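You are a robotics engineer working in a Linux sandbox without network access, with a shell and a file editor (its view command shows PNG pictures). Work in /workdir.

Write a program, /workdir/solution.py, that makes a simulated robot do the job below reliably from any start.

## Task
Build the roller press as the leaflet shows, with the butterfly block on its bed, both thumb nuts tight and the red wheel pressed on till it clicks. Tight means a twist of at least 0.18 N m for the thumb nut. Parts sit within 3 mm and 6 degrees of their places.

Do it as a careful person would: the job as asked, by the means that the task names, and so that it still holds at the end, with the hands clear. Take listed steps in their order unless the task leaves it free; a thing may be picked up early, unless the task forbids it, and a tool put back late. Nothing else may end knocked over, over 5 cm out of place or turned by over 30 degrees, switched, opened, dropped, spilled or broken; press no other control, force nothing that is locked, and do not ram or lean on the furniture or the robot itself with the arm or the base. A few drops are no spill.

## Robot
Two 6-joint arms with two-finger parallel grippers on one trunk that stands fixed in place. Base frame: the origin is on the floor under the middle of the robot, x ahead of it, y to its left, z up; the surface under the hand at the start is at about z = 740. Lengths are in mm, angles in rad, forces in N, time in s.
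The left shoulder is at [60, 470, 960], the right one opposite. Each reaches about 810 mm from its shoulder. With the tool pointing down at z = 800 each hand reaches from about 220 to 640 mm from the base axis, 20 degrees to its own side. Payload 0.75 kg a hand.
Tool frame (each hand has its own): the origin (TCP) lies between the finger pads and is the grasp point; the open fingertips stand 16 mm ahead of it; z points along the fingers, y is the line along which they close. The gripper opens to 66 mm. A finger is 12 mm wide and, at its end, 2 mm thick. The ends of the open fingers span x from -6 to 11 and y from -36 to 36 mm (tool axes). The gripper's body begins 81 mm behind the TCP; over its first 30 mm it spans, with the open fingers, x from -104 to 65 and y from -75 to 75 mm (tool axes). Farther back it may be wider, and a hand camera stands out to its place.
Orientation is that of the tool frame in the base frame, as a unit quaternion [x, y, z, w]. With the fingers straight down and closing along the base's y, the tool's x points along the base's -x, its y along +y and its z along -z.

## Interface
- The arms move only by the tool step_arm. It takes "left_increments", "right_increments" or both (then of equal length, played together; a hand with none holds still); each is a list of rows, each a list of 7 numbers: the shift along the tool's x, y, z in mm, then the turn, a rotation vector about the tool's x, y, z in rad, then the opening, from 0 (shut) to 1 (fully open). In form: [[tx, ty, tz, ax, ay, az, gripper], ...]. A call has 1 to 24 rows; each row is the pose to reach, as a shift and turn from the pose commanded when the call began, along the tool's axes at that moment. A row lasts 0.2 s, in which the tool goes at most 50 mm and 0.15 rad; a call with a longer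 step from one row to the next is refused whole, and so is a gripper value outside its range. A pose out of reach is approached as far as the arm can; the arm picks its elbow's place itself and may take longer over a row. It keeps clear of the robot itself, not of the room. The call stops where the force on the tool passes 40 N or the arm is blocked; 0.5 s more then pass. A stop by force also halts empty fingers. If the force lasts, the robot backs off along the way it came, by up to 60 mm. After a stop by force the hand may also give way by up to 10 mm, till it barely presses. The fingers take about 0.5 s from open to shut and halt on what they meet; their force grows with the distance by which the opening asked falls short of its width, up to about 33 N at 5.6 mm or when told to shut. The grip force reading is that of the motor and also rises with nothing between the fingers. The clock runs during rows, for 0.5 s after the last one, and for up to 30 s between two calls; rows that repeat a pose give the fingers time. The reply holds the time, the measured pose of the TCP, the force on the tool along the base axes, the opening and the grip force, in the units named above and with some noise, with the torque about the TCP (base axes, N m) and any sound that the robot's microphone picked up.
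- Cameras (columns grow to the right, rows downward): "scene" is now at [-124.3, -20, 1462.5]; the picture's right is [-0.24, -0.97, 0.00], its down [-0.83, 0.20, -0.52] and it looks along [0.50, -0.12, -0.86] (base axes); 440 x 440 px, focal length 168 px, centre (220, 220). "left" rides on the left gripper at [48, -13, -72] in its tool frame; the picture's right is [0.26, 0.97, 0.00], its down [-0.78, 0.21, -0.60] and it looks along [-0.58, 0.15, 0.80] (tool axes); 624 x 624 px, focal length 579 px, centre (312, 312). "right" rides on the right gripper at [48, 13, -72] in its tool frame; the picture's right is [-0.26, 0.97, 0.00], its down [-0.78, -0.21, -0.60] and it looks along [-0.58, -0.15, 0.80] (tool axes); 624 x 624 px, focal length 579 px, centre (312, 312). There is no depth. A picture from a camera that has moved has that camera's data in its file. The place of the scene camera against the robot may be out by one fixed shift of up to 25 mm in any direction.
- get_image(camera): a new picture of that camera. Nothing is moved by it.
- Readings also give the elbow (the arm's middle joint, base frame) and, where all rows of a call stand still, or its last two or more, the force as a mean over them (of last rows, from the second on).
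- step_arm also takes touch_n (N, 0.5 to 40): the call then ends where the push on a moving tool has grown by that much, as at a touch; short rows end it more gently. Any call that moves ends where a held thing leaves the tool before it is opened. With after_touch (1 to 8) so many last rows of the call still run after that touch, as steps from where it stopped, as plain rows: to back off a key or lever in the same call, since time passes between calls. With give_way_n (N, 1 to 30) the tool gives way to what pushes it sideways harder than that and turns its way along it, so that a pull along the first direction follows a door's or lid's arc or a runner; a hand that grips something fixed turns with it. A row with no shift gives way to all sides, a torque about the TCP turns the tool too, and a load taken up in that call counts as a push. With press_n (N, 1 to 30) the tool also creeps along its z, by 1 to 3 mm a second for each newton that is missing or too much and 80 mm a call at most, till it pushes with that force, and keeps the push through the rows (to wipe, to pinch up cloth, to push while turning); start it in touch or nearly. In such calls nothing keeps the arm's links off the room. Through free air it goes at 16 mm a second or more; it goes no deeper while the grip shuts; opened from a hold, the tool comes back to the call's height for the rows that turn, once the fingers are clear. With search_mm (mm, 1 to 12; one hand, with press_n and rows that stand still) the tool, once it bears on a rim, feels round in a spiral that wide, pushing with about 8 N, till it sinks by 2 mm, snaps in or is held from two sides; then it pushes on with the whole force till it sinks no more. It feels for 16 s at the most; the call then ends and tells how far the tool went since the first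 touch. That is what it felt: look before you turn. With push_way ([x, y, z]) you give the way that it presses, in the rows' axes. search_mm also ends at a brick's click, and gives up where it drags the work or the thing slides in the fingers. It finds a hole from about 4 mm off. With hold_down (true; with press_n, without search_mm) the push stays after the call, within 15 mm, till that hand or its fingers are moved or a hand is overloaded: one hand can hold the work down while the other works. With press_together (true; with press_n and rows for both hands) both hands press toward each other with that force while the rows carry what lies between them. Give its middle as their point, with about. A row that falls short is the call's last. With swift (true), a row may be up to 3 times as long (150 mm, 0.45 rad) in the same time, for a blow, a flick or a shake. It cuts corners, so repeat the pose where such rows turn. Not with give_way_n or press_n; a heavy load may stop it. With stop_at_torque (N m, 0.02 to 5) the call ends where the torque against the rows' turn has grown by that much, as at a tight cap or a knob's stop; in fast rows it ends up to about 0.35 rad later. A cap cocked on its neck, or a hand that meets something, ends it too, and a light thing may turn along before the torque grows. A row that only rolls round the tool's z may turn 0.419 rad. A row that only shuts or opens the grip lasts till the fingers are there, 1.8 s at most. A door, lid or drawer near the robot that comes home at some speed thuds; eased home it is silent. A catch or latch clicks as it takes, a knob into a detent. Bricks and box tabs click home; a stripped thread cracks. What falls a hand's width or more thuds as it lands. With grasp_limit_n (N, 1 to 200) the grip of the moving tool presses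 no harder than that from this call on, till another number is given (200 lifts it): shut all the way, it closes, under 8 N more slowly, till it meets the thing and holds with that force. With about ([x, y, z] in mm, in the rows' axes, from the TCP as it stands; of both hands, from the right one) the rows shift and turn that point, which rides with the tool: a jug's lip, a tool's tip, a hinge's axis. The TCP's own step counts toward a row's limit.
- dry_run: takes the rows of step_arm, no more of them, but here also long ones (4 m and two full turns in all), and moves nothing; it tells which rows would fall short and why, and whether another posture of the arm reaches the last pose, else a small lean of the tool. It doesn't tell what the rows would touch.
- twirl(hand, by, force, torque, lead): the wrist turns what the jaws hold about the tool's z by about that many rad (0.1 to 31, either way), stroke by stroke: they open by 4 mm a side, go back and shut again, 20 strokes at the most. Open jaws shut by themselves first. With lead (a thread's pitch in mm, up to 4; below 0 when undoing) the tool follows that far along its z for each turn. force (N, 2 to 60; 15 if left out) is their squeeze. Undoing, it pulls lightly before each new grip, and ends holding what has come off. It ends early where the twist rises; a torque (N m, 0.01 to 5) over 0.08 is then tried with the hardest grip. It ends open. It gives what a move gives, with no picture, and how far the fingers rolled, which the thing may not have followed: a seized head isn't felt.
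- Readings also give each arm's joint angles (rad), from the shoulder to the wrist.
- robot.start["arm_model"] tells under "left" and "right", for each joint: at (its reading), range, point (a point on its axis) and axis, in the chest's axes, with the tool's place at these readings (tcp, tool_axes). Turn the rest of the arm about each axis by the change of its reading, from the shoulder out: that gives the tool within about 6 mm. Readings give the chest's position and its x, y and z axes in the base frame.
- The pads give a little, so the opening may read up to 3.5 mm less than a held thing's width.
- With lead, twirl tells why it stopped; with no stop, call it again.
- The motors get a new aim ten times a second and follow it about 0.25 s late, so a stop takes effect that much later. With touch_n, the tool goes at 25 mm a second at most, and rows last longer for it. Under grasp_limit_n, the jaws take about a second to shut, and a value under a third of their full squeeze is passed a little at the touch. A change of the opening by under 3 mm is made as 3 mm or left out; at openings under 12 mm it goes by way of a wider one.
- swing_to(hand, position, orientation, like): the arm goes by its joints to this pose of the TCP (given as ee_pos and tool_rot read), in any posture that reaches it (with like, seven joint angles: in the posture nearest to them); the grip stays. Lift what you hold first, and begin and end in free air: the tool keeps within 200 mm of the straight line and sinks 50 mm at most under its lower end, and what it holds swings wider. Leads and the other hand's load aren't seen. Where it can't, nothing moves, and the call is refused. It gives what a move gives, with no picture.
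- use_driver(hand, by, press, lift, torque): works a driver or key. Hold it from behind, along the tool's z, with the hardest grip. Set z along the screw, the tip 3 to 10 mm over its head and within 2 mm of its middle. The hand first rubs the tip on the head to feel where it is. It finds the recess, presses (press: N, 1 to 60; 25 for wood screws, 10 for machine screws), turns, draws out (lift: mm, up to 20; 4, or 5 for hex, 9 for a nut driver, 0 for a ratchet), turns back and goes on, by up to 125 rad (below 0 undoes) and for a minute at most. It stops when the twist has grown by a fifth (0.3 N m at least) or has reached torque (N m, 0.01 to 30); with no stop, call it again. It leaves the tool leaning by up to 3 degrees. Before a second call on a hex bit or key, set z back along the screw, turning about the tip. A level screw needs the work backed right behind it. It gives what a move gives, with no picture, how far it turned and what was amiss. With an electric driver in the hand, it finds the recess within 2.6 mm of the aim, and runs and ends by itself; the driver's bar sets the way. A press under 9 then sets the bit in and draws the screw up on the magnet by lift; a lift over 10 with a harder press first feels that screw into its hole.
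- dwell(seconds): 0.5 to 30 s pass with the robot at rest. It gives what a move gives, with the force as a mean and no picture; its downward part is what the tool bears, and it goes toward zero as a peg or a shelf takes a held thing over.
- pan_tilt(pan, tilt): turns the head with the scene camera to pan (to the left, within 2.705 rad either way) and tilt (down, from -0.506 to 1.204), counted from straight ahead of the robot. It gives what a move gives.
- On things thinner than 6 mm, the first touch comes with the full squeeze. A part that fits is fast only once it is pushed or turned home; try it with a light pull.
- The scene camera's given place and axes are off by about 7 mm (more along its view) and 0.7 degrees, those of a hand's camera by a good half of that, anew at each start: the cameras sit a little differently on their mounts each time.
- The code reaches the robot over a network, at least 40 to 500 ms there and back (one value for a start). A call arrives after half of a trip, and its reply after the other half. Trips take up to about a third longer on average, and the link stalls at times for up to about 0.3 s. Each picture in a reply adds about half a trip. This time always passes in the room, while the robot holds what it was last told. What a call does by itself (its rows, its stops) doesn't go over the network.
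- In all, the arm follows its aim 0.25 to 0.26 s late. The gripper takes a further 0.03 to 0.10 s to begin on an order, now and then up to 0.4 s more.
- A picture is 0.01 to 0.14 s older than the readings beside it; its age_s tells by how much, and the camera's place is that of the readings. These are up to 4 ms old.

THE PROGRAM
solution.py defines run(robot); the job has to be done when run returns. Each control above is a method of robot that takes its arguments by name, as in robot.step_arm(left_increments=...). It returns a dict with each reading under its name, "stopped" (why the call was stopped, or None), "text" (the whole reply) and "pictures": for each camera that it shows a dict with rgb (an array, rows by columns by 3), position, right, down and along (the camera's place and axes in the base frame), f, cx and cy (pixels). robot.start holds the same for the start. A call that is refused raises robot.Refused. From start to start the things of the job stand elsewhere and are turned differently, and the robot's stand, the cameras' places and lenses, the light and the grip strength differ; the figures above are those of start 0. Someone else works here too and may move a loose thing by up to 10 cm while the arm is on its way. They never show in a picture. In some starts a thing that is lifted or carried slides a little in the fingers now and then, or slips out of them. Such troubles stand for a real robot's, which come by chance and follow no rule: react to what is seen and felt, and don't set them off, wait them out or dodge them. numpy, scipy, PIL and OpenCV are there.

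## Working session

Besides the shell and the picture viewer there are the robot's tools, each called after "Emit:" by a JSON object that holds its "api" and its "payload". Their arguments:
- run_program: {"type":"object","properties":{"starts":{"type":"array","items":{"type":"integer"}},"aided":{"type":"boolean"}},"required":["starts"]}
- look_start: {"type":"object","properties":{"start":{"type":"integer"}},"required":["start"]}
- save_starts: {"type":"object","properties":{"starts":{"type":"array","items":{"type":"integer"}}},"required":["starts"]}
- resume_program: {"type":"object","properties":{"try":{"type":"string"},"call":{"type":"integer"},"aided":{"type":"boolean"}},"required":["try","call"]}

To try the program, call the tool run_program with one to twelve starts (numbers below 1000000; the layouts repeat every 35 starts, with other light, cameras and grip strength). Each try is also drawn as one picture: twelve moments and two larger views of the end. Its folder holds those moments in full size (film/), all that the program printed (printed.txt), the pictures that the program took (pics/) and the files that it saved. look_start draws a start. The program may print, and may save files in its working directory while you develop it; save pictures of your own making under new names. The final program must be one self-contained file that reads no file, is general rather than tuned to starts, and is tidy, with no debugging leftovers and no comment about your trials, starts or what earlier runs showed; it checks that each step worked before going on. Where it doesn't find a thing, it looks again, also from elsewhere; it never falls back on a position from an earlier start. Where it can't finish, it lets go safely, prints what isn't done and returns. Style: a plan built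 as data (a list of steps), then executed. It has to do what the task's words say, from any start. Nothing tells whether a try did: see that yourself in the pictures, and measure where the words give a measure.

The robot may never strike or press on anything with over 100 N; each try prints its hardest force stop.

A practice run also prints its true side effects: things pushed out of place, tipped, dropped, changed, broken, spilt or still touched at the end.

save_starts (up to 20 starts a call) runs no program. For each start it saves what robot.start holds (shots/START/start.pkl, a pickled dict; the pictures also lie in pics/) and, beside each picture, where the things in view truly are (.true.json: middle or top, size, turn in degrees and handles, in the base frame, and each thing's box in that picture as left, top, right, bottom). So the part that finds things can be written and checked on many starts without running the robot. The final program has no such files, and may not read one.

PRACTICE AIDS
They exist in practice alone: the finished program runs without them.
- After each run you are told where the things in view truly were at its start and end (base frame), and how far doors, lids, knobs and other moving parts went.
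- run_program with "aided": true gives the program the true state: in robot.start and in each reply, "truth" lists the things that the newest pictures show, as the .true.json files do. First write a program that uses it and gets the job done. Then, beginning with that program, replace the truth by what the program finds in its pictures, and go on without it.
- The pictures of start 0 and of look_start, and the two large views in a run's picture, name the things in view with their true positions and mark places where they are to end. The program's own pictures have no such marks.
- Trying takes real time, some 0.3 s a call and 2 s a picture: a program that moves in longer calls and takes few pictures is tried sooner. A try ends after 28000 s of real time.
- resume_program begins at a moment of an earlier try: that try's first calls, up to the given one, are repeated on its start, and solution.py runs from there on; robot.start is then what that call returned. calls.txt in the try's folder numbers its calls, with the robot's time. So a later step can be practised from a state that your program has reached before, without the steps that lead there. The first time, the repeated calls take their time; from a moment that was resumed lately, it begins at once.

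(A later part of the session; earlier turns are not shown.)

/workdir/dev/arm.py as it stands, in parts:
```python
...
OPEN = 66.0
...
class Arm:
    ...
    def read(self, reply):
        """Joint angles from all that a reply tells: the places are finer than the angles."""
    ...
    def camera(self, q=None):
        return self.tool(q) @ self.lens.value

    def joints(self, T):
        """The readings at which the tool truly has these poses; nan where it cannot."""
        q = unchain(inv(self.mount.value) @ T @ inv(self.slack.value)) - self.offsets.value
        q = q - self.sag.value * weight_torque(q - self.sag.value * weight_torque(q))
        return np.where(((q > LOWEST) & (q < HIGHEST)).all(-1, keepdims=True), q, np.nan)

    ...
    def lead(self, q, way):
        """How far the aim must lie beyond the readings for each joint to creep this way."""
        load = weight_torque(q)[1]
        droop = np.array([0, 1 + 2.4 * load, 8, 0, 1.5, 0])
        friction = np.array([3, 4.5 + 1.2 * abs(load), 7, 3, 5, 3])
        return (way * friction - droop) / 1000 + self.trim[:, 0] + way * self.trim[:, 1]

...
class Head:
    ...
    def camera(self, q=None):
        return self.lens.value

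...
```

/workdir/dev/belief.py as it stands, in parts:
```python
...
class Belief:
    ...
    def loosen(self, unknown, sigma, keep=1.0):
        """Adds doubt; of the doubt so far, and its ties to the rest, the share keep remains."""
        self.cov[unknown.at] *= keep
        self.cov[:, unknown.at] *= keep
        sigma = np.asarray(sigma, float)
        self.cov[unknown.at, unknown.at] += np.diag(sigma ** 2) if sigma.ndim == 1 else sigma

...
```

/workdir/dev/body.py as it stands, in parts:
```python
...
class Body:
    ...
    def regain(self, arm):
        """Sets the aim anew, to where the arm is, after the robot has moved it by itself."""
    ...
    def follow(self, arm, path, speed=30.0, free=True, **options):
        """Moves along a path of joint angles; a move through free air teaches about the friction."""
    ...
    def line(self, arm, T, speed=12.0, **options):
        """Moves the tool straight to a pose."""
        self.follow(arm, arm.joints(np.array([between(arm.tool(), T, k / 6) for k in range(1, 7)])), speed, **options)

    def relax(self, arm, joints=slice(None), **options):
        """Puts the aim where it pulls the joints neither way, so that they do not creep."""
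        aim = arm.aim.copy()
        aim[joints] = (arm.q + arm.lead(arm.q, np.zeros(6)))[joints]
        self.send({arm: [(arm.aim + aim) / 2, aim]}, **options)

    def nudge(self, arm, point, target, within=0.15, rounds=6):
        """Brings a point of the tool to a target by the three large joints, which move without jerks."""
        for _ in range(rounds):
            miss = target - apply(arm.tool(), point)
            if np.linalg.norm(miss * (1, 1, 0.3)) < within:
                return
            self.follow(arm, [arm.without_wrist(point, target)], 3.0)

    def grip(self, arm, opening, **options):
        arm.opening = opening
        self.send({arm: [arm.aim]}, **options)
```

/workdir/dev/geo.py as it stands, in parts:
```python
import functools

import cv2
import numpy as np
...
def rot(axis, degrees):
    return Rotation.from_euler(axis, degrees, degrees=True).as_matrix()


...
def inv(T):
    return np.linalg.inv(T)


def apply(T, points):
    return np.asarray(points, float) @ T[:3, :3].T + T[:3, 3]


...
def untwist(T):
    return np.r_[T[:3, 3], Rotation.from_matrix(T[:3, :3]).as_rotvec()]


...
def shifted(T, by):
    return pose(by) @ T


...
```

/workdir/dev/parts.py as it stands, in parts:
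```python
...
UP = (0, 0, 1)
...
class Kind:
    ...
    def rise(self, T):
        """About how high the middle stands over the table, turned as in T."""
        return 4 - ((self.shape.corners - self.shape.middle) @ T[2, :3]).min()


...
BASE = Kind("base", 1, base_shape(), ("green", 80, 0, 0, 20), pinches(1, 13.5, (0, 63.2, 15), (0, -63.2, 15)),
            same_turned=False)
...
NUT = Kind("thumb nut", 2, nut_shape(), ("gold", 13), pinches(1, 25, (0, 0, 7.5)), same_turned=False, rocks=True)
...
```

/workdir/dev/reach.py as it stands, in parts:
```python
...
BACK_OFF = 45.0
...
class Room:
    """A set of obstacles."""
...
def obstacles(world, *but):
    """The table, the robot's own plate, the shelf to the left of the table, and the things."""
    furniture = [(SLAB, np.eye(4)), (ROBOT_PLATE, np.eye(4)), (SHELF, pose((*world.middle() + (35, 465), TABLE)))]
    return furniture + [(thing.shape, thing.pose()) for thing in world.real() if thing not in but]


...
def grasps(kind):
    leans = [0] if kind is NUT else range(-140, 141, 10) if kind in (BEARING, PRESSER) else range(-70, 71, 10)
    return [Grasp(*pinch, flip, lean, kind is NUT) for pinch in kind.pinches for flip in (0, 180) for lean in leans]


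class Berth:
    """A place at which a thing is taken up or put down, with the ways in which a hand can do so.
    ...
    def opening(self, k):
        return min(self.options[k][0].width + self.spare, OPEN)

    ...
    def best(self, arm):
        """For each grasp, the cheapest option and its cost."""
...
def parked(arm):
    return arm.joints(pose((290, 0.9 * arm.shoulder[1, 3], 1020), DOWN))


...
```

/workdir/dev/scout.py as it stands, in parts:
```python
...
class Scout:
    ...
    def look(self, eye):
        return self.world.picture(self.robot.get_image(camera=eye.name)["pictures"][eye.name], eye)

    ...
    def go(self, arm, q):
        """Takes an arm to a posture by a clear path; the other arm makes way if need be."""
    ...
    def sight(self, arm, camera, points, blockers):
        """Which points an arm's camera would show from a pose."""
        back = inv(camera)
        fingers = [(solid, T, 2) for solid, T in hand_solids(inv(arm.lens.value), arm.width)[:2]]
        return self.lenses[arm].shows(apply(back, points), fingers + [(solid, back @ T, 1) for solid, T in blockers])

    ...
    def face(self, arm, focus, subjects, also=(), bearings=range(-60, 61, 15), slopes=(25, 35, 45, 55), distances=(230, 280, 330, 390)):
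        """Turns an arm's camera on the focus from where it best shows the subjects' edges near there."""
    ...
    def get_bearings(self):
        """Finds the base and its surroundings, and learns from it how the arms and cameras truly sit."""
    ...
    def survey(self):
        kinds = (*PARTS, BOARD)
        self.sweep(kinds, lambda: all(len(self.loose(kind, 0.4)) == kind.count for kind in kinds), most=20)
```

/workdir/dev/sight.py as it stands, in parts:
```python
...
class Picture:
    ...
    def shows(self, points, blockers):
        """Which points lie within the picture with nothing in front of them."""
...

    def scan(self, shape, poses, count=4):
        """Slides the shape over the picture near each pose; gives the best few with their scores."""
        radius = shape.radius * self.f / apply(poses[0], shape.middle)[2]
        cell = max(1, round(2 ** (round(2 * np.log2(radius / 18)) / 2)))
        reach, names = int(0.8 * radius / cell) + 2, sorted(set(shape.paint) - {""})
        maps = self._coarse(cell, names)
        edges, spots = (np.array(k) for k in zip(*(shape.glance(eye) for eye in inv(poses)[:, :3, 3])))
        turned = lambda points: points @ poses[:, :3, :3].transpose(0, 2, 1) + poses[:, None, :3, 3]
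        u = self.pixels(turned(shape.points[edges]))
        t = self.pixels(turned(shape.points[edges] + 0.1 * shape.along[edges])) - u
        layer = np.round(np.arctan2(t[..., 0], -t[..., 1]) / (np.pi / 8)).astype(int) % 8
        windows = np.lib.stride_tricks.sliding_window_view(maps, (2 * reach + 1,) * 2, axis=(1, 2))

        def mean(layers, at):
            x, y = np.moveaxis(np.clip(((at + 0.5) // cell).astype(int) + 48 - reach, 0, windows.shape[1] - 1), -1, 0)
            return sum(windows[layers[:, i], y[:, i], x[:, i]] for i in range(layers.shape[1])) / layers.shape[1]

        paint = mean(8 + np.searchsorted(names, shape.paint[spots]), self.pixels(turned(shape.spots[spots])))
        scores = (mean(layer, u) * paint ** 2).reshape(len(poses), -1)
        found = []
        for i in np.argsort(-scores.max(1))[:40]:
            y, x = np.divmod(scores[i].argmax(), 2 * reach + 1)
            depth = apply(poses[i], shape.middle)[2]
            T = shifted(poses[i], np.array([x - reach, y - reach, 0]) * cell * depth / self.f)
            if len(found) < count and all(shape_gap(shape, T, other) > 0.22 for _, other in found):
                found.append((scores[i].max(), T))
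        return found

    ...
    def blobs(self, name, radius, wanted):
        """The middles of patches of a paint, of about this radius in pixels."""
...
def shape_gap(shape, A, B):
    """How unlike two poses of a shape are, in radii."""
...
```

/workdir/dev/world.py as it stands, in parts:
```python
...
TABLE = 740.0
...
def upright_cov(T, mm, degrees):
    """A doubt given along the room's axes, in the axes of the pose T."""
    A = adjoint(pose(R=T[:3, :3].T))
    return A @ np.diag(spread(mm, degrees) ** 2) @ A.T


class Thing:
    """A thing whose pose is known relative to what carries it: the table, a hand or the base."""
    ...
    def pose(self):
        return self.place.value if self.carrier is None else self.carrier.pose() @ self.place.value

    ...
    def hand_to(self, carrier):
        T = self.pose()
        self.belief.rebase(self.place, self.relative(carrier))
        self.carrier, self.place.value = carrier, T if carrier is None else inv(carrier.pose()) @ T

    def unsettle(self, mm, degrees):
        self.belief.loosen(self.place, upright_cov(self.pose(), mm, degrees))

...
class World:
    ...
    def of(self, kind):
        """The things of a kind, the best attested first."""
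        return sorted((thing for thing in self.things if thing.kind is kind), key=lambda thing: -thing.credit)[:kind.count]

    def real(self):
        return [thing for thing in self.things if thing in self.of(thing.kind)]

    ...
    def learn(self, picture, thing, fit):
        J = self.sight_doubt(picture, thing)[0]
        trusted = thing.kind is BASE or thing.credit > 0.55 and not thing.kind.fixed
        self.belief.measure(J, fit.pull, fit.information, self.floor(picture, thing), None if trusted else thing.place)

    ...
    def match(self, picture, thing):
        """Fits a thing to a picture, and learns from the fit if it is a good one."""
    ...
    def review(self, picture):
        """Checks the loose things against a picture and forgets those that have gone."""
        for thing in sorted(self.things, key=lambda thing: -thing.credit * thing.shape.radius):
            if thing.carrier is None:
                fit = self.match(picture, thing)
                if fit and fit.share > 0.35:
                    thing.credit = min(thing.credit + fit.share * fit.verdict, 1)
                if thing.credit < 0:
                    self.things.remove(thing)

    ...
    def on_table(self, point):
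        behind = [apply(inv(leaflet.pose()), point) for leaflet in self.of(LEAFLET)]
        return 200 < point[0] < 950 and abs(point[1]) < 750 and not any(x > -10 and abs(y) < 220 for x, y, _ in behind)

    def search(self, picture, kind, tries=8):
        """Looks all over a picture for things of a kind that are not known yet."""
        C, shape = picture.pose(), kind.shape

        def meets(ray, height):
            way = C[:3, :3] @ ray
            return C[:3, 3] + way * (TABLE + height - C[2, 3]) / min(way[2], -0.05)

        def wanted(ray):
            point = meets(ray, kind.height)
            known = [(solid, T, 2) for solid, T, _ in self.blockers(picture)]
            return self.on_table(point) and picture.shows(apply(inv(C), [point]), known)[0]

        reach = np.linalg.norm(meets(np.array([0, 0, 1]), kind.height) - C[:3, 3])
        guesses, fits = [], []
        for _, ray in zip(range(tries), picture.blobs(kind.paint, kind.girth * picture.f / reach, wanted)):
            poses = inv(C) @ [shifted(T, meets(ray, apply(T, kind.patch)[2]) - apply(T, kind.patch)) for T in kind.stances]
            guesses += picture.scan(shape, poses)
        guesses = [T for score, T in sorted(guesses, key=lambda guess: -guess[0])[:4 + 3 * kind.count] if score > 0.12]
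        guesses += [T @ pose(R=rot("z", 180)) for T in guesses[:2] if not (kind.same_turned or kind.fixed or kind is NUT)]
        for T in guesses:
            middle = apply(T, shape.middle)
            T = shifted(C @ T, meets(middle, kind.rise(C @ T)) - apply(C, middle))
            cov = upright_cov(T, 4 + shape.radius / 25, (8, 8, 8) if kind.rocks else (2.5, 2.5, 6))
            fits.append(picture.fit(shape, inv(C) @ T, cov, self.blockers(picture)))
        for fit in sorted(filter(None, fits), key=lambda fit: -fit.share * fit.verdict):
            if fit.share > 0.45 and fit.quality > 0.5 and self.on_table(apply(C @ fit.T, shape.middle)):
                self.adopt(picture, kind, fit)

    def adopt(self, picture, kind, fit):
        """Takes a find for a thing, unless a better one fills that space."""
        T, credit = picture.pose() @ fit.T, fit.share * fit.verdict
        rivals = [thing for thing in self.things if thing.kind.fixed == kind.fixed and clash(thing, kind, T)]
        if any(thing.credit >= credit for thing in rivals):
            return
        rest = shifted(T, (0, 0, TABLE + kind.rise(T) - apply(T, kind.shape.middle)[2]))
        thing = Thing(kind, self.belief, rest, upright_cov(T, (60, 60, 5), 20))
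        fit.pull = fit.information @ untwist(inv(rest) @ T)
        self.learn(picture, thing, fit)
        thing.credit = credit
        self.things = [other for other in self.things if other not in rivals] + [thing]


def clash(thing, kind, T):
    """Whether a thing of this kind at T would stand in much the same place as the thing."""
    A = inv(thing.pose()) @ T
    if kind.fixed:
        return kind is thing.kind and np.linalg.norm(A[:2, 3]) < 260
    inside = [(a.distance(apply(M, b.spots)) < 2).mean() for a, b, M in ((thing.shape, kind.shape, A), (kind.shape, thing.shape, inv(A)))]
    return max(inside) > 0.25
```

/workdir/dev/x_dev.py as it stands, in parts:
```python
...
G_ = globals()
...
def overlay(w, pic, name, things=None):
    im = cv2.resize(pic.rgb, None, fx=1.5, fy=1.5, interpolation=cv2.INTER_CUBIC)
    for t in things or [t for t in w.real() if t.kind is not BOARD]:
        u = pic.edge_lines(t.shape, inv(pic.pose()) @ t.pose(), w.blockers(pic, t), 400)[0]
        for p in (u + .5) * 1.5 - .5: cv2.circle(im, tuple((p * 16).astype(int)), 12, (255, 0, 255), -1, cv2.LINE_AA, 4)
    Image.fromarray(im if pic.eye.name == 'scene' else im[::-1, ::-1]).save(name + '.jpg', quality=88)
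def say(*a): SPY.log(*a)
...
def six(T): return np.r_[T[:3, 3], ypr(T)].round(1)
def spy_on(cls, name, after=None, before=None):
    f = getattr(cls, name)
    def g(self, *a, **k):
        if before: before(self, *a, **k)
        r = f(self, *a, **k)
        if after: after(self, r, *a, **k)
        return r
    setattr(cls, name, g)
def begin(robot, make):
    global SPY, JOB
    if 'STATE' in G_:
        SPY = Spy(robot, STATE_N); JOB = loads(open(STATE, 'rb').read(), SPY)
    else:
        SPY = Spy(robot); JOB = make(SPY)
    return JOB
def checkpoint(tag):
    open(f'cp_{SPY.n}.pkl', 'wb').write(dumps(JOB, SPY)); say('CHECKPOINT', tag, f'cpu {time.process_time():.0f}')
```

```bash
cd /workdir/dev && cat scout.py x_dev.py x_try.py mk.py build.py dv.py fakeworld.py truth.py; cat /tmp/t5.py
```

```text
from reach import *
from body import *


class Scout:
    """Takes the arms about safely and finds things with their cameras."""

    def __init__(self, robot):
        self.robot, self.body = robot, Body(robot)
        self.world = World(self.body.belief, self.body.arms)
        self.head = Head(self.body.belief, robot.start)
        self.lenses = {arm: Picture(robot.start["pictures"][arm.name], arm, []) for arm in self.body.arms}

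    def look(self, eye):
        return self.world.picture(self.robot.get_image(camera=eye.name)["pictures"][eye.name], eye)

    def held(self, arm):
        return [thing for thing in self.world.things if thing.carrier is arm]

    def room(self, arm, *but):
        return Room(obstacles(self.world, *self.held(arm), *but) + arm_solids(self.body.other(arm)))

    def go(self, arm, q):
        """Takes an arm to a posture by a clear path; the other arm makes way if need be."""
        path = route(arm, q, self.room(arm), self.held(arm))
        other = self.body.other(arm)
        if path is None and abs(other.q - parked(other)).max() > 0.1:
            self.go(other, parked(other))
            path = route(arm, q, self.room(arm), self.held(arm))
        if path is None:
            raise Trouble(f"no clear path for the {arm.name} arm")
        self.body.follow(arm, path)

    def sight(self, arm, camera, points, blockers):
        """Which points an arm's camera would show from a pose."""
        back = inv(camera)
        fingers = [(solid, T, 2) for solid, T in hand_solids(inv(arm.lens.value), arm.width)[:2]]
        return self.lenses[arm].shows(apply(back, points), fingers + [(solid, back @ T, 1) for solid, T in blockers])

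    def visit(self, arm, choices, also=()):
        """Takes an arm to the first of some postures that is clear, also of the solids given. False if none is."""
        room = Room(obstacles(self.world, *self.held(arm)) + arm_solids(self.body.other(arm)) + list(also))
        for q in choices:
            if room.gap(movers(arm, q, self.held(arm)), 25) >= 25:
                path = route(arm, q, self.room(arm), self.held(arm))
                if path is not None:
                    self.body.follow(arm, path)
                    self.body.relax(arm)
                    return True
        return False

    def face(self, arm, focus, subjects, also=(), bearings=range(-60, 61, 15), slopes=(25, 35, 45, 55), distances=(230, 280, 330, 390)):
        """Turns an arm's camera on the focus from where it best shows the subjects' edges near there."""
        q, cameras = views(arm, focus, bearings, slopes, distances)
        standing = [(thing.shape, thing.pose()) for thing in self.world.real() if thing.carrier not in self.body.arms]
        blockers = [(shape, T) for shape, T in standing if np.linalg.norm(apply(T, shape.middle) - focus) < 200] + list(also)
        worth = np.array([1 / np.linalg.norm(camera[:3, 3] - focus) for camera in cameras]) * np.exp(-0.3 * abs(q - arm.q).max(1))
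        for shape, T in subjects:
            points = apply(T, shape.probes)
            points = points[np.argsort(np.linalg.norm(points - focus, axis=1))[:300]][::4]
            others = [(solid, P) for solid, P in blockers if not np.allclose(P, T)]
            worth *= [self.sight(arm, camera, points, others).mean() + 0.02 for camera in cameras]
        return self.visit(arm, q[np.argsort(-worth)], also)

    def study(self, eye, kinds=PARTS):
        """Takes a picture, checks the known things against it and seeks those that are missing."""
        picture = self.look(eye)
        self.world.review(picture)
        for kind in kinds:
            if sum(thing.credit > 0.6 for thing in self.world.of(kind)) < kind.count:
                self.world.search(picture, kind)

    def get_bearings(self):
        """Finds the base and its surroundings, and learns from it how the arms and cameras truly sit."""
        for arm in self.body.arms:
            self.body.follow(arm, [parked(arm)])
            self.world.match_fingers(self.look(arm))
        self.study(self.head, (LEAFLET, BASE, BOARD))
        base = self.find(BASE)
        base.lay_flat()
        for arm in self.body.arms:
            for bearing in (-35, 0, 35):
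                if self.face(arm, base.middle(), [(base.shape, base.pose())], bearings=(bearing - 10, bearing, bearing + 10),
                             slopes=(40, 50, 60), distances=(300, 360)):
                    self.study(arm, (BOARD,))
            self.go(arm, parked(arm))

    def sweep(self, kinds, done, near=None, most=24):
        """Looks over the table from one place after another, first near a point if given, till done() holds."""
        x, y = self.world.middle()
        grid = np.array([(a, b, TABLE + 15) for a in np.arange(x - 170, x + 330, 40) for b in np.arange(y - 520, y + 460, 40)])
        grid = grid[[self.world.on_table(point) for point in grid]]
        need = np.where(grid[:, 0] < x + 160, 1, 0.3)
        if near is not None:
            need = 0.02 * need + np.exp(-(np.linalg.norm(grid - near, axis=1) / 90) ** 2)
        options = []
        for arm in self.body.arms:
            for focus in grid[::5]:
                for q, camera in zip(*views(arm, focus, (-30, 0, 30), (50, 65), (320,))):
                    close = np.linalg.norm(grid - camera[:3, 3], axis=1) < 430
                    options.append((arm, q, close & self.sight(arm, camera, grid, [])))
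        for _ in range(most):
            if done():
                return True
            options.sort(key=lambda option: -(option[2] @ need) * np.exp(-0.15 * abs(option[1] - option[0].q).max()))
            while options and not self.visit(options[0][0], [options[0][1]]):
                options.pop(0)
            if options:
                arm, _, shown = options.pop(0)
                need[shown] *= 0.3
                self.study(arm, kinds)
        return done()

    def loose(self, kind, credit=0.25):
        return [thing for thing in self.world.of(kind) if thing.carrier is None and thing.credit > credit]

    def find(self, kind, near=None):
        """A loose thing of a kind; if none is known, it is looked for."""
        if not self.loose(kind) and not self.sweep([kind], lambda: self.loose(kind), near):
            raise Trouble(f"no {kind.name} is to be seen")
        return self.loose(kind)[0]

    def survey(self):
        kinds = (*PARTS, BOARD)
        self.sweep(kinds, lambda: all(len(self.loose(kind, 0.4)) == kind.count for kind in kinds), most=20)
import os, sys, time, pickle, io, base64, zlib, traceback
from PIL import Image
np.set_printoptions(precision=2, suppress=True, linewidth=200)
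cv2.setNumThreads(1)
G_ = globals()
def _names():
    out = {}
    for k, v in list(G_.items()):
        if isinstance(v, (Kind, Solid)) or (isinstance(v, type) and v.__module__ == Kind.__module__): out[id(v)] = k
        if isinstance(v, Kind): out[id(v.shape)] = k + '.shape'
    return out
def dumps(obj, robot):
    N = _names(); N[id(robot)] = 'ROBOT'; f = io.BytesIO(); p = pickle.Pickler(f)
    p.persistent_id = lambda o: N.get(id(o))
    class P(pickle.Pickler):
        def persistent_id(self, o): return N.get(id(o))
    P(f).dump(obj); return f.getvalue()
def loads(b, robot):
    class U(pickle.Unpickler):
        def persistent_load(self, k): return robot if k == 'ROBOT' else eval(k, G_)
    return U(io.BytesIO(b)).load()
class Spy:
    """Counts calls and logs them."""
    def __init__(self, robot, n=0):
        self.r, self.n, self.start, self.Refused, self.truth, self.clock = robot, n, robot.start, robot.Refused, robot.start.get('truth'), 0
        self.f = open('log.txt', 'w')
    def log(self, *a): print(f'[{self.n} {self.clock:.0f}]', *a, file=self.f, flush=True)
    def __getattr__(self, name):
        def call(**k):
            self.n += 1
            r = getattr(self.r, name)(**k)
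            self.clock = r.get('clock', self.clock)
            if name == 'get_image': self.truth = r.get('truth')
            if name not in ('get_image', 'step_arm', 'swing_to') or r.get('stopped') or 'sound' in r['text'].lower() and 'sound: none' not in r['text'].lower():
                self.log(name, {a: b for a, b in k.items() if 'incr' not in a}, '|'.join(l for l in r['text'].split('\n') if not l.startswith(('left_', 'right_', 'chest', 'head', 'clock'))))
            return r
        return call
def overlay(w, pic, name, things=None):
    im = cv2.resize(pic.rgb, None, fx=1.5, fy=1.5, interpolation=cv2.INTER_CUBIC)
    for t in things or [t for t in w.real() if t.kind is not BOARD]:
        u = pic.edge_lines(t.shape, inv(pic.pose()) @ t.pose(), w.blockers(pic, t), 400)[0]
        for p in (u + .5) * 1.5 - .5: cv2.circle(im, tuple((p * 16).astype(int)), 12, (255, 0, 255), -1, cv2.LINE_AA, 4)
    Image.fromarray(im if pic.eye.name == 'scene' else im[::-1, ::-1]).save(name + '.jpg', quality=88)
def say(*a): SPY.log(*a)
def ypr(T): return Rotation.from_matrix(T[:3, :3]).as_euler('xyz', True)
def six(T): return np.r_[T[:3, 3], ypr(T)].round(1)
def spy_on(cls, name, after=None, before=None):
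    f = getattr(cls, name)
    def g(self, *a, **k):
        if before: before(self, *a, **k)
        r = f(self, *a, **k)
        if after: after(self, r, *a, **k)
        return r
    setattr(cls, name, g)
def begin(robot, make):
    global SPY, JOB
    if 'STATE' in G_:
        SPY = Spy(robot, STATE_N); JOB = loads(open(STATE, 'rb').read(), SPY)
    else:
        SPY = Spy(robot); JOB = make(SPY)
    return JOB
def checkpoint(tag):
    open(f'cp_{SPY.n}.pkl', 'wb').write(dumps(JOB, SPY)); say('CHECKPOINT', tag, f'cpu {time.process_time():.0f}')
spy_on(World, 'review', after=lambda w, r, p: overlay(w, p, f'o{SPY.n:04d}'))
def run(robot):
    S = begin(robot, Scout)
    print(os.getcwd(), os.path.exists('/workdir/NOTES.md'), os.cpu_count())
    try:
        S.get_bearings(); checkpoint('bearings')
        S.survey(); checkpoint('survey')
        for t in S.world.real(): say(t.kind.name, round(t.credit, 2), six(t.pose()))
        a = S.body.right
        for k in range(3):
            q = a.q; S.body.regain(a); say('regain', (a.q - q) * 1000)
            S.body.line(a, shifted(a.tool(), (0, 10, 10))); say(a.trim.T * 1000)
    except Exception: say(traceback.format_exc()); print(traceback.format_exc())
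import sys
from build import build
mods='geo belief arm body shape parts sight world reach scout'.split()+[m for m in ('hands','job') if __import__('os').path.exists(f'/workdir/dev/{m}.py')]
head='import os\nos.environ["OPENBLAS_NUM_THREADS"]="1"\n'
extra=''
if len(sys.argv)>3:
    import glob
    extra=f"\nSTATE='{glob.glob(f'/workdir/runs/{sys.argv[2]}*/cp_{sys.argv[3]}.pkl')[0]}';STATE_N={sys.argv[3]}\n"
build(mods+['x_dev',sys.argv[1]],extra=extra,head=head)
import sys,re
def build(mods,out='/workdir/solution.py',extra='',head=''):
    imports=[];body=[]
    for m in mods:
        t=open(f'/workdir/dev/{m}.py').read();keep=[]
        for l in t.split('\n'):
            if re.match(r'from \w+ import \*',l): continue
            if re.match(r'(import|from) [\w.]+',l):
                if l not in imports: imports.append(l)
            else: keep.append(l)
        body.append('\n'.join(keep).strip('\n'))
    src=head+'\n'.join(imports)+'\n\n\n'+'\n\n\n'.join(body)+'\n'+extra
    open(out,'w').write(src);compile(src,out,'exec')
if __name__=='__main__': build(sys.argv[1:])
import os;os.environ["OPENBLAS_NUM_THREADS"]="1"
import sys,pickle,glob,time,json
sys.path.insert(0,'/workdir/dev')
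from world import *
from body import *
from PIL import Image
cv2.setNumThreads(1)
np.set_printoptions(precision=2,suppress=True,linewidth=190)
def draw(pic,items,scale=2,crop=None,gamma=1):
    im=cv2.resize((255*(pic.rgb/255.)**gamma).astype(np.uint8),None,fx=scale,fy=scale,interpolation=cv2.INTER_CUBIC)
    for sh,T in items:
        u=pic.edge_lines(sh,T,[(s,t,.15) for s,t in items if t is not T],2000)[0]
        for p in (u+.5)*scale-.5: cv2.circle(im,tuple((p*16).astype(int)),7*scale,(255,0,255),-1,cv2.LINE_AA,4)
    if crop is not None:
        sh,T=items[0];u=pic.pixels(apply(T,sh.corners));a=np.maximum(u.min(0)-crop,0)*scale;b=(u.max(0)+crop)*scale
        im=im[int(a[1]):int(b[1]),int(a[0]):int(b[0])]
    return im if pic.eye.name=='scene' else im[::-1,::-1]
def tile(ims,out='/tmp/a.png',cols=3,size=624,labels=None):
    W=np.zeros(((len(ims)+cols-1)//cols*size,cols*size,3),np.uint8)
    for i,m in enumerate(ims):
        if m.size==0: continue
        s=size/max(m.shape[:2]);m=cv2.resize(np.ascontiguousarray(m),None,fx=s,fy=s,interpolation=cv2.INTER_AREA if s<1 else cv2.INTER_CUBIC)[:size,:size]
        if labels: cv2.putText(m,str(labels[i]),(3,14),0,.5,(255,255,0),1,cv2.LINE_AA)
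        W[i//cols*size:i//cols*size+m.shape[0],i%cols*size:i%cols*size+m.shape[1]]=m
    Image.fromarray(W).save(out)
def fake(start):
    class R: pass
    R.start=start;return Body(R)
NAMES={'press base':BASE,'slotted cheek':CHEEK,'brass bearing':BEARING,'drive roller':DRIVE,'bed rest':REST,'press bed':BED,'butterfly printing block':BLOCK,'top roller':ROLLER,'pressure block':PRESSER,'press bridge':BRIDGE,'thumb nut':NUT,'wheel':WHEEL}
def kind_of(name):
    for k,v in NAMES.items():
        if k in name: return v
def merge_truth(lists):
    out=[]
    for L in lists:
        for t in L or []:
            if kind_of(t['name']) and not any(o['name']==t['name'] and np.linalg.norm(np.subtract(o['centre'],t['centre']))<3 for o in out): out.append(t)
    return out
from dv import *
from reach import *
from truth import *
def world_of(i):
    B=fake(pickle.load(open(f'/workdir/shots/{i}/start.pkl','rb')));W=World(B.belief,B.arms);o=origin(i)
    T=truth(i)
    def add(k,P): t=Thing(k,B.belief,P,spread(1,1));t.credit=1;W.things.append(t)
    ch=[t for t in T if t['name']=='slotted cheek'][0];yl=ch['yaw']
    for t in T:
        k=kind_of(t['name'])
        if k is None or k is WHEEL: continue
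        R=rot('z',yl if k in(DRIVE,ROLLER) else t['yaw'])
        if t['tilt']>60 and k is PRESSER: R=rot('z',t['yaw'])@rot('x',90)
        P=pose(t['centre']-R@k.shape.middle,R)
        if k.rocks: P[2,3]=max(P[2,3],740)
        add(k,P)
    top=W.of(ROLLER)[0].pose()
    add(WHEEL,top@pose((124,-5,10)))
    add(BOARD,top@pose((40,55,-21),rot('z',90)));add(BOARD,pose((o[0],o[1]-280,740)));add(LEAFLET,pose((o[0]+190,o[1]+30,740)))
    return B,W
import json,glob,numpy as np
def truth(i):
    out=[]
    for f in sorted(glob.glob(f'/workdir/shots/{i}/pics/*.true.json')):
        for t in json.load(open(f))['things']:
            if not any(o['name']==t['name'] and np.linalg.norm(np.subtract(o['centre'],t['centre']))<3 for o in out): out.append(t)
    return out
def origin(i):
    T=truth(i);P=[]
    off={'top roller':(-55,320),'drive roller':(5,302),'press bridge':(45,-282)}
    for t in T:
        if t['name'] in off: P.append(np.subtract(t['centre'][:2],off[t['name']]))
        if t['name']=='press base': P.append(np.subtract(t['centre'][:2],(0,0)))
    p=np.median(P,0);return np.array([round((p[0]-2)/50)*50+2,round(p[1]/50)*50])
from fakeworld import *
steps=leaflet_steps();built=[(BASE.shape,np.eye(4)),(SLAB,pose((0,0,-743)))];PB=[]
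for s in steps:
    b=Berth(s.kind,shifted(s.place,s.way*s.short),s.way,s.travel+HOVER,Room(built),7)
    [b.tightness(k) for k in range(len(b.options))];built=built+[(s.kind.shape,s.place)];PB.append(b)
for i in range(35):
    t0=time.time();B,W=world_of(i);o=origin(i)
    sites=np.array([pose((x,y,743),rot('z',a)) for x in np.arange(o[0]-125,o[0]-19,15) for y in o[1]+np.arange(-60,76,15) for a in range(0,360,10)])
    ext=np.array([abs(apply(pose(R=S[:3,:3]),BASE.shape.corners)[:,:2]).max(0) for S in sites])
    sites=sites[(abs(sites[:,1,3]-o[1])+ext[:,1]<146)&(sites[:,0,3]-ext[:,0]>o[0]-201)]
    tot=0;gone=[W.of(BASE)[0]];rows=[];nopick=[]
    for s,b in zip(steps,PB):
        c=[t for t in W.of(s.kind) if t not in gone]
        place={a:(b.strains(a,sites)+b.crowding).reshape(len(sites),-1,len(s.kind.twins)).min(2)+[g.cost for g in grasps(s.kind)] for a in B.arms}
        indirect=10+np.minimum(*[p.min(1) for p in place.values()])
        if not c: rows.append(np.zeros(len(sites)));continue
        th=min(c,key=lambda t:t.middle()[0]) if s.kind is REST else c[0];gone.append(th)
        pb=Berth(s.kind,th.pose(),UP,22,Room(obstacles(W,*gone)),14)
        pk={a:pb.best(a)[1] for a in B.arms}
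        if min(p.min() for p in pk.values())==np.inf: nopick.append(s.kind.name)
        rows.append(np.minimum(np.minimum(*[(place[a]+pk[a]).min(1) for a in B.arms]),np.minimum(indirect,99)+np.zeros(len(sites))) )
        rows[-1]=np.where(np.minimum(*[(place[a]+pk[a]).min(1) for a in B.arms])>indirect,-rows[-1],rows[-1])
    rows=np.array(rows);k=abs(rows).sum(0).argmin();S=sites[k]
    print(i,o,(S[:2,3]-o).astype(int),int(np.degrees(np.arctan2(S[1,0],S[0,0]))),' '.join(f'{v:.0f}' for v in rows[:,k]),nopick,f'{time.time()-t0:.0f}s')
```

```bash
cd /workdir && ls runs runs/014* runs/006_start1/pics | head -80; cat runs/014*/log.txt | tail -40
```

```text
runs:
002_start1
004_start1
005_start1
006_start1
007_start1
008_start1
009_start2
009_start3
009_start4
009_start5
010_start0
010_start1
010_start10
010_start14
010_start2
010_start20
010_start26
010_start3
010_start30
010_start33
010_start7
010_start8
011_start2
012_start2
013_start2
014_start1

runs/006_start1/pics:
000_left.json
000_left.png
000_right.json
000_right.png
000_scene.json
000_scene.png
003_left.json
003_left.png
007_right.json
007_right.png
010_right.json
010_right.png
014_right.json
014_right.png
017_right.json
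017_right.png
020_right.json
020_right.png
024_right.json
024_right.png
027_right.json
027_right.png
031_right.json
031_right.png
034_right.json
034_right.png
038_right.json
038_right.png
041_left.json
041_left.png
045_left.json
045_left.png
048_left.json
048_left.png
052_left.json
052_left.png
055_left.json
055_left.png

runs/014_start1:
calls.txt
cp_26.pkl
cp_86.pkl
film
film.png
log.txt
o0005.jpg
o0009.jpg
o0012.jpg
o0015.jpg
o0019.jpg
[26 49] CHECKPOINT bearings cpu 7
[86 177] CHECKPOINT survey cpu 47
[86 177] leaflet 1 [653.7 -80.2 747.1   0.    4.9  -5.2]
[86 177] base 1 [416.4 -82.7 742.7  -0.    0.  110. ]
[86 177] board 1 [ 407.9 -379.8  740.5   -0.2    0.2    0.4]
[86 177] wheel 1 [344.   97.9 771.9   0.    0.7 -89.3]
[86 177] top roller 1 [347.8 222.6 763.    0.   -0.8  90.8]
[86 177] cheek 1 [504.2 209.1 747.7   0.1  -0.2  90.6]
[86 177] cheek 1 [503.4 274.7 748.3   0.1  -0.3  90.6]
[86 177] bearing 1 [306.8 313.5 746.4 -10.7  10.3  43.6]
[86 177] bed rest 1 [474.6 112.9 746.5   0.4  -0.2  90.5]
[86 177] drive roller 1 [408.2 223.  762.5   0.    0.7 -89.3]
[86 177] board 1 [403.4 182.8 741.7   0.5  -0.    0.6]
[86 177] bridge 1 [ 453.4 -380.7  753.5   -0.2    0.1 -179.5]
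[86 177] thumb nut 0.66 [ 309.1 -442.9  747.6   -2.2    0.9 -180. ]
[86 177] bed 0.96 [ 453.  -293.4  754.1   -0.8    0.3  -89.5]
[86 177] pressure block 0.81 [ 322.3 -364.3  746.1   -0.3    0.5  118.9]
[86 177] pressure block 0.85 [ 440.1 -219.   741.2   -0.4   -0.4   12.1]
[86 177] thumb nut 1 [ 316.  -315.4  748.2    0.9    0.8 -180. ]
[86 177] butterfly block 0.88 [ 719.2 -432.5  738.7    0.2    1.1  161.5]
[86 177] bed rest 0.87 [531.5 112.9 746.9  -1.3   0.5  90.1]
[86 177] bearing 0.4 [ 281.3  257.9  767.9 -180.     0.3  126.9]
[87 178] regain [ 0.23 -0.01  1.19 -6.71 -0.49  2.  ]
[88 179] [[ 4.31  2.67  3.88 -6.82  2.65  4.96]
 [-1.02  2.14  0.51 -0.31 -4.18  0.01]]
[89 180] regain [ 2.1  -0.16 -0.43 -4.86  0.18  4.  ]
[90 182] [[ 3.41  3.13  2.47 -5.03  3.26  4.76]
 [-1.47  1.98  1.07  0.35 -3.8  -0.07]]
[91 183] regain [ 1.51  0.13 -0.57 -3.47  1.29  5.  ]
[92 184] [[ 1.92  2.54  3.5  -2.98  3.08  2.68]
 [-2.06  2.18  0.71  1.09 -3.9  -0.86]]
```

View /workdir/start0/pics/000_scene.png

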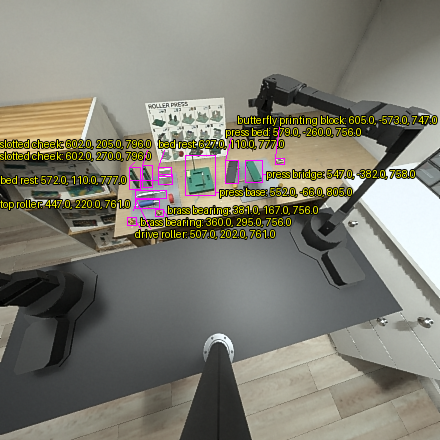

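```bash
cd /workdir && ls runs/014*/o*.jpg | wc -l; python3 - <<'E'
from PIL import Image
import glob
f=sorted(glob.glob('/workdir/runs/014*/o*.jpg'))
sel=[f[i] for i in (2,5,7,8,9,10)]
W=Image.new('RGB',(1872,1248))
for i,p in enumerate(sel): W.paste(Image.open(p).resize((624,624),Image.LANCZOS),(i%3*624,i//3*624))
W.save('/tmp/a.png')
E
tail -5 runs/014*/calls.txt
```

```text
27
88 179.4 s step_arm
89 180.3 s swing_to
90 181.7 s step_arm
91 182.6 s swing_to
92 184.0 s step_arm
```

View /tmp/a.png

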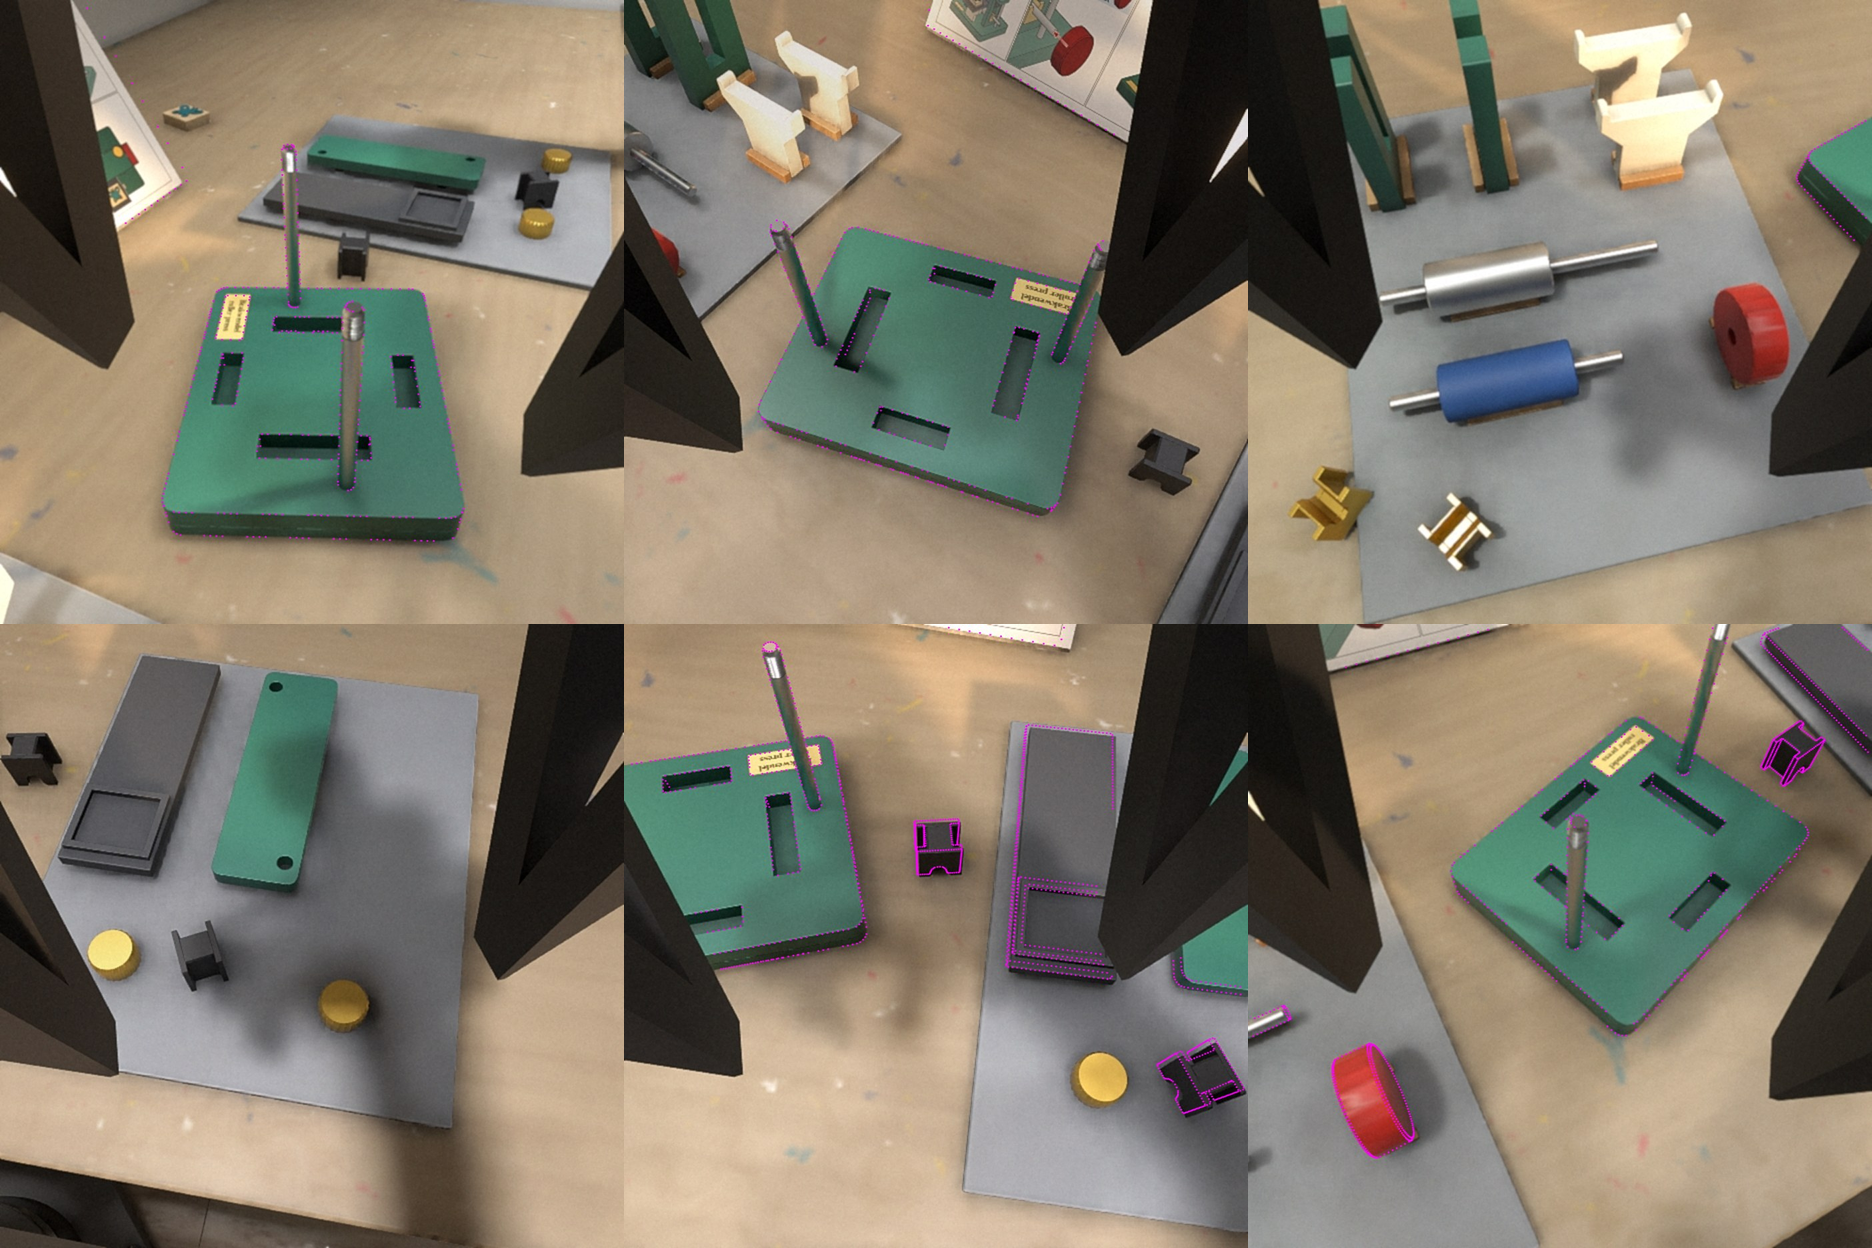

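```bash
cd /workdir/dev && python3 - <<'E'
s=open('world.py').read()
a=s.index('    def search(self, picture, kind, tries=8):');b=s.index('    def adopt(self')
s=s[:a]+'''    def search(self, picture, kind, tries=8):
        """Looks all over a picture for things of a kind that are not known yet."""
        C, blockers = picture.pose(), self.blockers(picture)

        def wanted(ray):
            point = meets(C, ray, kind.height)
            return self.on_table(point) and picture.shows(apply(inv(C), [point]), [(solid, T, 2) for solid, T, _ in blockers])[0]

        reach = np.linalg.norm(meets(C, np.array([0, 0, 1]), kind.height) - C[:3, 3])
        rays = itertools.islice(picture.blobs(kind.paint, kind.girth * picture.f / reach, wanted), tries)
        for fit in contenders(picture, kind, rays, blockers):
            if fit.share > 0.45 and fit.quality > 0.5 and self.on_table(apply(C @ fit.T, kind.shape.middle)):
                self.adopt(picture, kind, fit)

    def challenge(self, picture, thing, fit):
        """Tries whether a loose thing lies in quite another way than was thought; gives the better fit."""
        ray = apply(inv(picture.pose()) @ thing.pose(), thing.kind.patch)
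        for rival in contenders(picture, thing.kind, [ray / ray[2]], self.blockers(picture, thing))[:1]:
            unlike = min(shape_gap(thing.shape, rival.T @ twin, fit.T) for twin in thing.kind.twins) > 0.22
            if unlike and rival.quality > max(fit.quality + 0.05, 0.5):
                self.settle(picture, thing, rival)
                return rival
        return fit

    def settle(self, picture, thing, fit):
        """Forgets where a thing was, and takes it to rest on the table as the fit has it."""
        T = picture.pose() @ fit.T
        rest = shifted(T, (0, 0, TABLE + thing.kind.rise(T) - apply(T, thing.shape.middle)[2]))
        thing.carrier, thing.place.value = None, rest
        self.belief.loosen(thing.place, upright_cov(T, (60, 60, 5), 20), keep=0)
        fit.pull = fit.information @ untwist(inv(rest) @ T)
        thing.credit = 0.0
        self.learn(picture, thing, fit)
        thing.credit = fit.share * fit.verdict

'''+s[b:]
a=s.index('        rest = shifted(T, (0, 0, TABLE + kind.rise(T)');b=s.index('        self.things = [other for')
s=s[:a]+'''        thing = Thing(kind, self.belief, T, np.zeros(6))
        self.settle(picture, thing, fit)
'''+s[b:]
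s=s.replace('''def clash(thing''','''def meets(camera, ray, height):
    """Where a camera's ray comes down to a height over the table."""
    way = camera[:3, :3] @ ray
    return camera[:3, 3] + way * (TABLE + height - camera[2, 3]) / min(way[2], -0.05)


def contenders(picture, kind, rays, blockers):
    """The fits of a kind that rests on the table near these rays, the best first."""
    C, shape, guesses, fits = picture.pose(), kind.shape, [], []
    for ray in rays:
        patches = [apply(T, kind.patch) for T in kind.stances]
        poses = inv(C) @ [shifted(T, meets(C, ray, patch[2]) - patch) for T, patch in zip(kind.stances, patches)]
        guesses += picture.scan(shape, poses, [1 if T[2, 2] > 0.8 else 0.85 for T in kind.stances])
    guesses = [T for score, T in sorted(guesses, key=lambda guess: -guess[0])[:4 + 3 * kind.count] if score > 0.12]
    guesses += [T @ pose(R=rot("z", 180)) for T in guesses[:2] if not (kind.same_turned or kind.fixed or kind is NUT)]
    for T in guesses:
        middle = apply(T, shape.middle)
        T = shifted(C @ T, meets(C, middle, kind.rise(C @ T)) - apply(C, middle))
        cov = upright_cov(T, 4 + shape.radius / 25, (8, 8, 8) if kind.rocks else (2.5, 2.5, 6))
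        fits.append(picture.fit(shape, inv(C) @ T, cov, blockers))
    return sorted(filter(None, fits), key=lambda fit: -fit.share * fit.verdict)


def clash(thing''')
s=s.replace('''                if fit and fit.share > 0.35:
                    thing.credit = min''','''                if fit and fit.share > 0.6 and fit.quality < 0.7 and thing.kind.rocks:
                    fit = self.challenge(picture, thing, fit)
                if fit and fit.share > 0.35:
                    thing.credit = min''')
open('world.py','w').write(s)
s=open('sight.py').read()
s=s.replace('def scan(self, shape, poses, count=4):','def scan(self, shape, poses, odds, count=5):').replace("scores = (mean(layer, u) * paint ** 2).reshape(len(poses), -1)","scores = (mean(layer, u) * paint ** 2).reshape(len(poses), -1) * np.c_[odds]")
open('sight.py','w').write(s)
s=open('geo.py').read().replace('import functools\n','import functools\nimport itertools\n');open('geo.py','w').write(s)
s=open('scout.py').read()
s=s.replace('''            self.body.follow(arm, [parked(arm)])
            self.world.match_fingers''','''            self.body.regain(arm)
            self.body.follow(arm, [parked(arm)])
            self.world.match_fingers''')
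open('scout.py','w').write(s)
E
cat > hands.py <<'E'
from scout import *


class Hands(Scout):
    """Takes things up and puts them down, by sight."""

    def watch(self, eye, *things):
        """Takes a picture and measures the things in it; gives the fit of the last."""
        picture = self.look(eye)
        return [self.world.match(picture, thing) for thing in things][-1]

    def take(self, arm, thing, grasp, tool, opening):
        """Shuts a hand on a loose thing, with the tool about at the pose given."""
        hold = inv(thing.pose()) @ tool
        ready = lambda back: thing.pose() @ hold @ pose((0, 0, -back))
        self.go(arm, arm.joints(ready(BACK_OFF)))
        self.body.grip(arm, OPEN)
        self.watch(arm, thing)
        self.body.grip(arm, opening)
        self.body.line(arm, ready(18))
        self.watch(arm, thing)
        self.body.line(arm, ready(0), 5)
        self.body.nudge(arm, (0, 0, 0), ready(0)[:3, 3], 0.5, 2)
        self.body.relax(arm)
        self.body.grip(arm, 0)
        thing.hand_to(arm)

    def release(self, arm, opening):
        self.body.relax(arm)
        self.body.grip(arm, opening)
        self.body.line(arm, arm.tool() @ pose((0, 0, -BACK_OFF)), 8)
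E
cat > x_try.py <<'E'
spy_on(World, 'review', after=lambda w, r, p: overlay(w, p, f'o{SPY.n:04d}'))
def run(robot):
    S = begin(robot, Hands)
    try:
        if 'STATE' not in G_:
            S.get_bearings(); checkpoint('bearings')
            S.survey(); checkpoint('survey')
        for t in S.world.real(): say(t.kind.name, round(t.credit, 2), six(t.pose()))
        for a in S.body.arms: say(a.trim.T * 1000)
        base = S.world.of(BASE)[0]; a = S.body.right
        S.go(S.body.left, parked(S.body.left))
        b = Berth(BASE, base.pose(), UP, 0, Room(obstacles(S.world, base)), 6)
        ks, c = b.best(a); c = c + [g.cost for g in grasps(BASE)]; k = ks[c.argmin()]
        g, tool = b.options[k]; say('grasp', g.lean, six(tool), c.min())
        S.take(a, base, g, tool, b.opening(k)); checkpoint('held')
        say('width', a.width, a.force, six(inv(tool) @ a.tool()))
        S.face(S.body.left, base.middle(), [(base.shape, base.pose())], also=[], slopes=(45,55), distances=(390,450))
        def rep(tag):
            base.unsettle(3, 5); p = S.look(S.body.left); f = S.world.match(p, base); overlay(S.world, p, f'o{SPY.n:04d}')
            say(tag, 'q', f and round(f.quality, 2), 'base', six(base.pose()), 'in hand', six(base.place.value), 'lag', (a.aim - a.q - a.lead(a.q, 0*a.way)) * 1000, 'F', a.force, S.body.reply['right_torque'], a.width)
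        rep('start')
        for k in range(3):
            S.body.line(a, shifted(a.tool(), (-20, 5, 0)), 5, free=False); rep('drag')
        for k in range(2):
            P = base.pose(); S.body.line(a, P @ pose(R=rot('z', -10)) @ inv(P) @ a.tool(), 5, free=False); rep('turn')
        base.hand_to(None); S.release(a, 20); S.go(a, parked(a))
    except Exception: say(traceback.format_exc()); print(traceback.format_exc())
E
python3 mk.py x_try
```

```text
(no output)
```

Emit:
{"api": "run_program", "payload": {"starts": [1], "aided": true}}

```text
start 1: the program ran to its end; ended at 223 s after 108 calls; force stops 0; side effects: none; picture: runs/015_start1/film.png
truly, at the start (base frame, mm): press base middle [412.0, -84.0, 805.0], turned 110.0 degrees; slotted cheek middle [502.0, 270.0, 796.0], turned -90.0 degrees; brass bearing middle [281.0, 256.0, 756.0], turned -54.0 degrees; pressure block middle [435.0, -220.0, 753.0], turned -168.0 degrees; bed rest middle [527.0, 110.0, 777.0], turned -90.0 degrees; slotted cheek middle [502.0, 205.0, 796.0], turned -90.0 degrees; brass bearing middle [307.0, 314.0, 754.0], turned -137.0 degrees; pressure block middle [316.0, -364.0, 759.0], turned -62.0 degrees; bed rest middle [472.0, 110.0, 777.0], turned -90.0 degrees; drive roller middle [407.0, 202.0, 761.0], turned 180.0 degrees; top roller middle [347.0, 220.0, 761.0], turned -179.0 degrees; press bed middle [447.0, -295.0, 759.0], turned -90.0 degrees; butterfly printing block middle [709.0, -435.0, 747.0], turned 161.0 degrees; press bridge middle [447.0, -382.0, 758.0], turned 0.0 degrees; thumb nut middle [311.0, -316.0, 753.0], turned -121.0 degrees; thumb nut middle [303.0, -443.0, 753.0], turned -87.0 degrees
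truly, at the end (base frame, mm): press base middle [396.0, -89.0, 805.0], turned 101.0 degrees; slotted cheek middle [502.0, 270.0, 796.0], turned -90.0 degrees; brass bearing middle [281.0, 256.0, 756.0], turned -54.0 degrees; pressure block middle [435.0, -220.0, 753.0], turned -168.0 degrees; bed rest middle [527.0, 110.0, 777.0], turned -90.0 degrees; slotted cheek middle [502.0, 205.0, 796.0], turned -90.0 degrees; brass bearing middle [307.0, 314.0, 754.0], turned -137.0 degrees; pressure block middle [316.0, -364.0, 759.0], turned -62.0 degrees; bed rest middle [472.0, 110.0, 777.0], turned -90.0 degrees; drive roller middle [407.0, 202.0, 761.0], turned 180.0 degrees; top roller middle [347.0, 220.0, 761.0], turned -179.0 degrees; press bed middle [447.0, -295.0, 759.0], turned -90.0 degrees; butterfly printing block middle [709.0, -435.0, 747.0], turned 161.0 degrees; press bridge middle [447.0, -382.0, 758.0], turned 0.0 degrees; thumb nut middle [311.0, -316.0, 753.0], turned -121.0 degrees; thumb nut middle [303.0, -443.0, 753.0], turned -87.0 degrees
```

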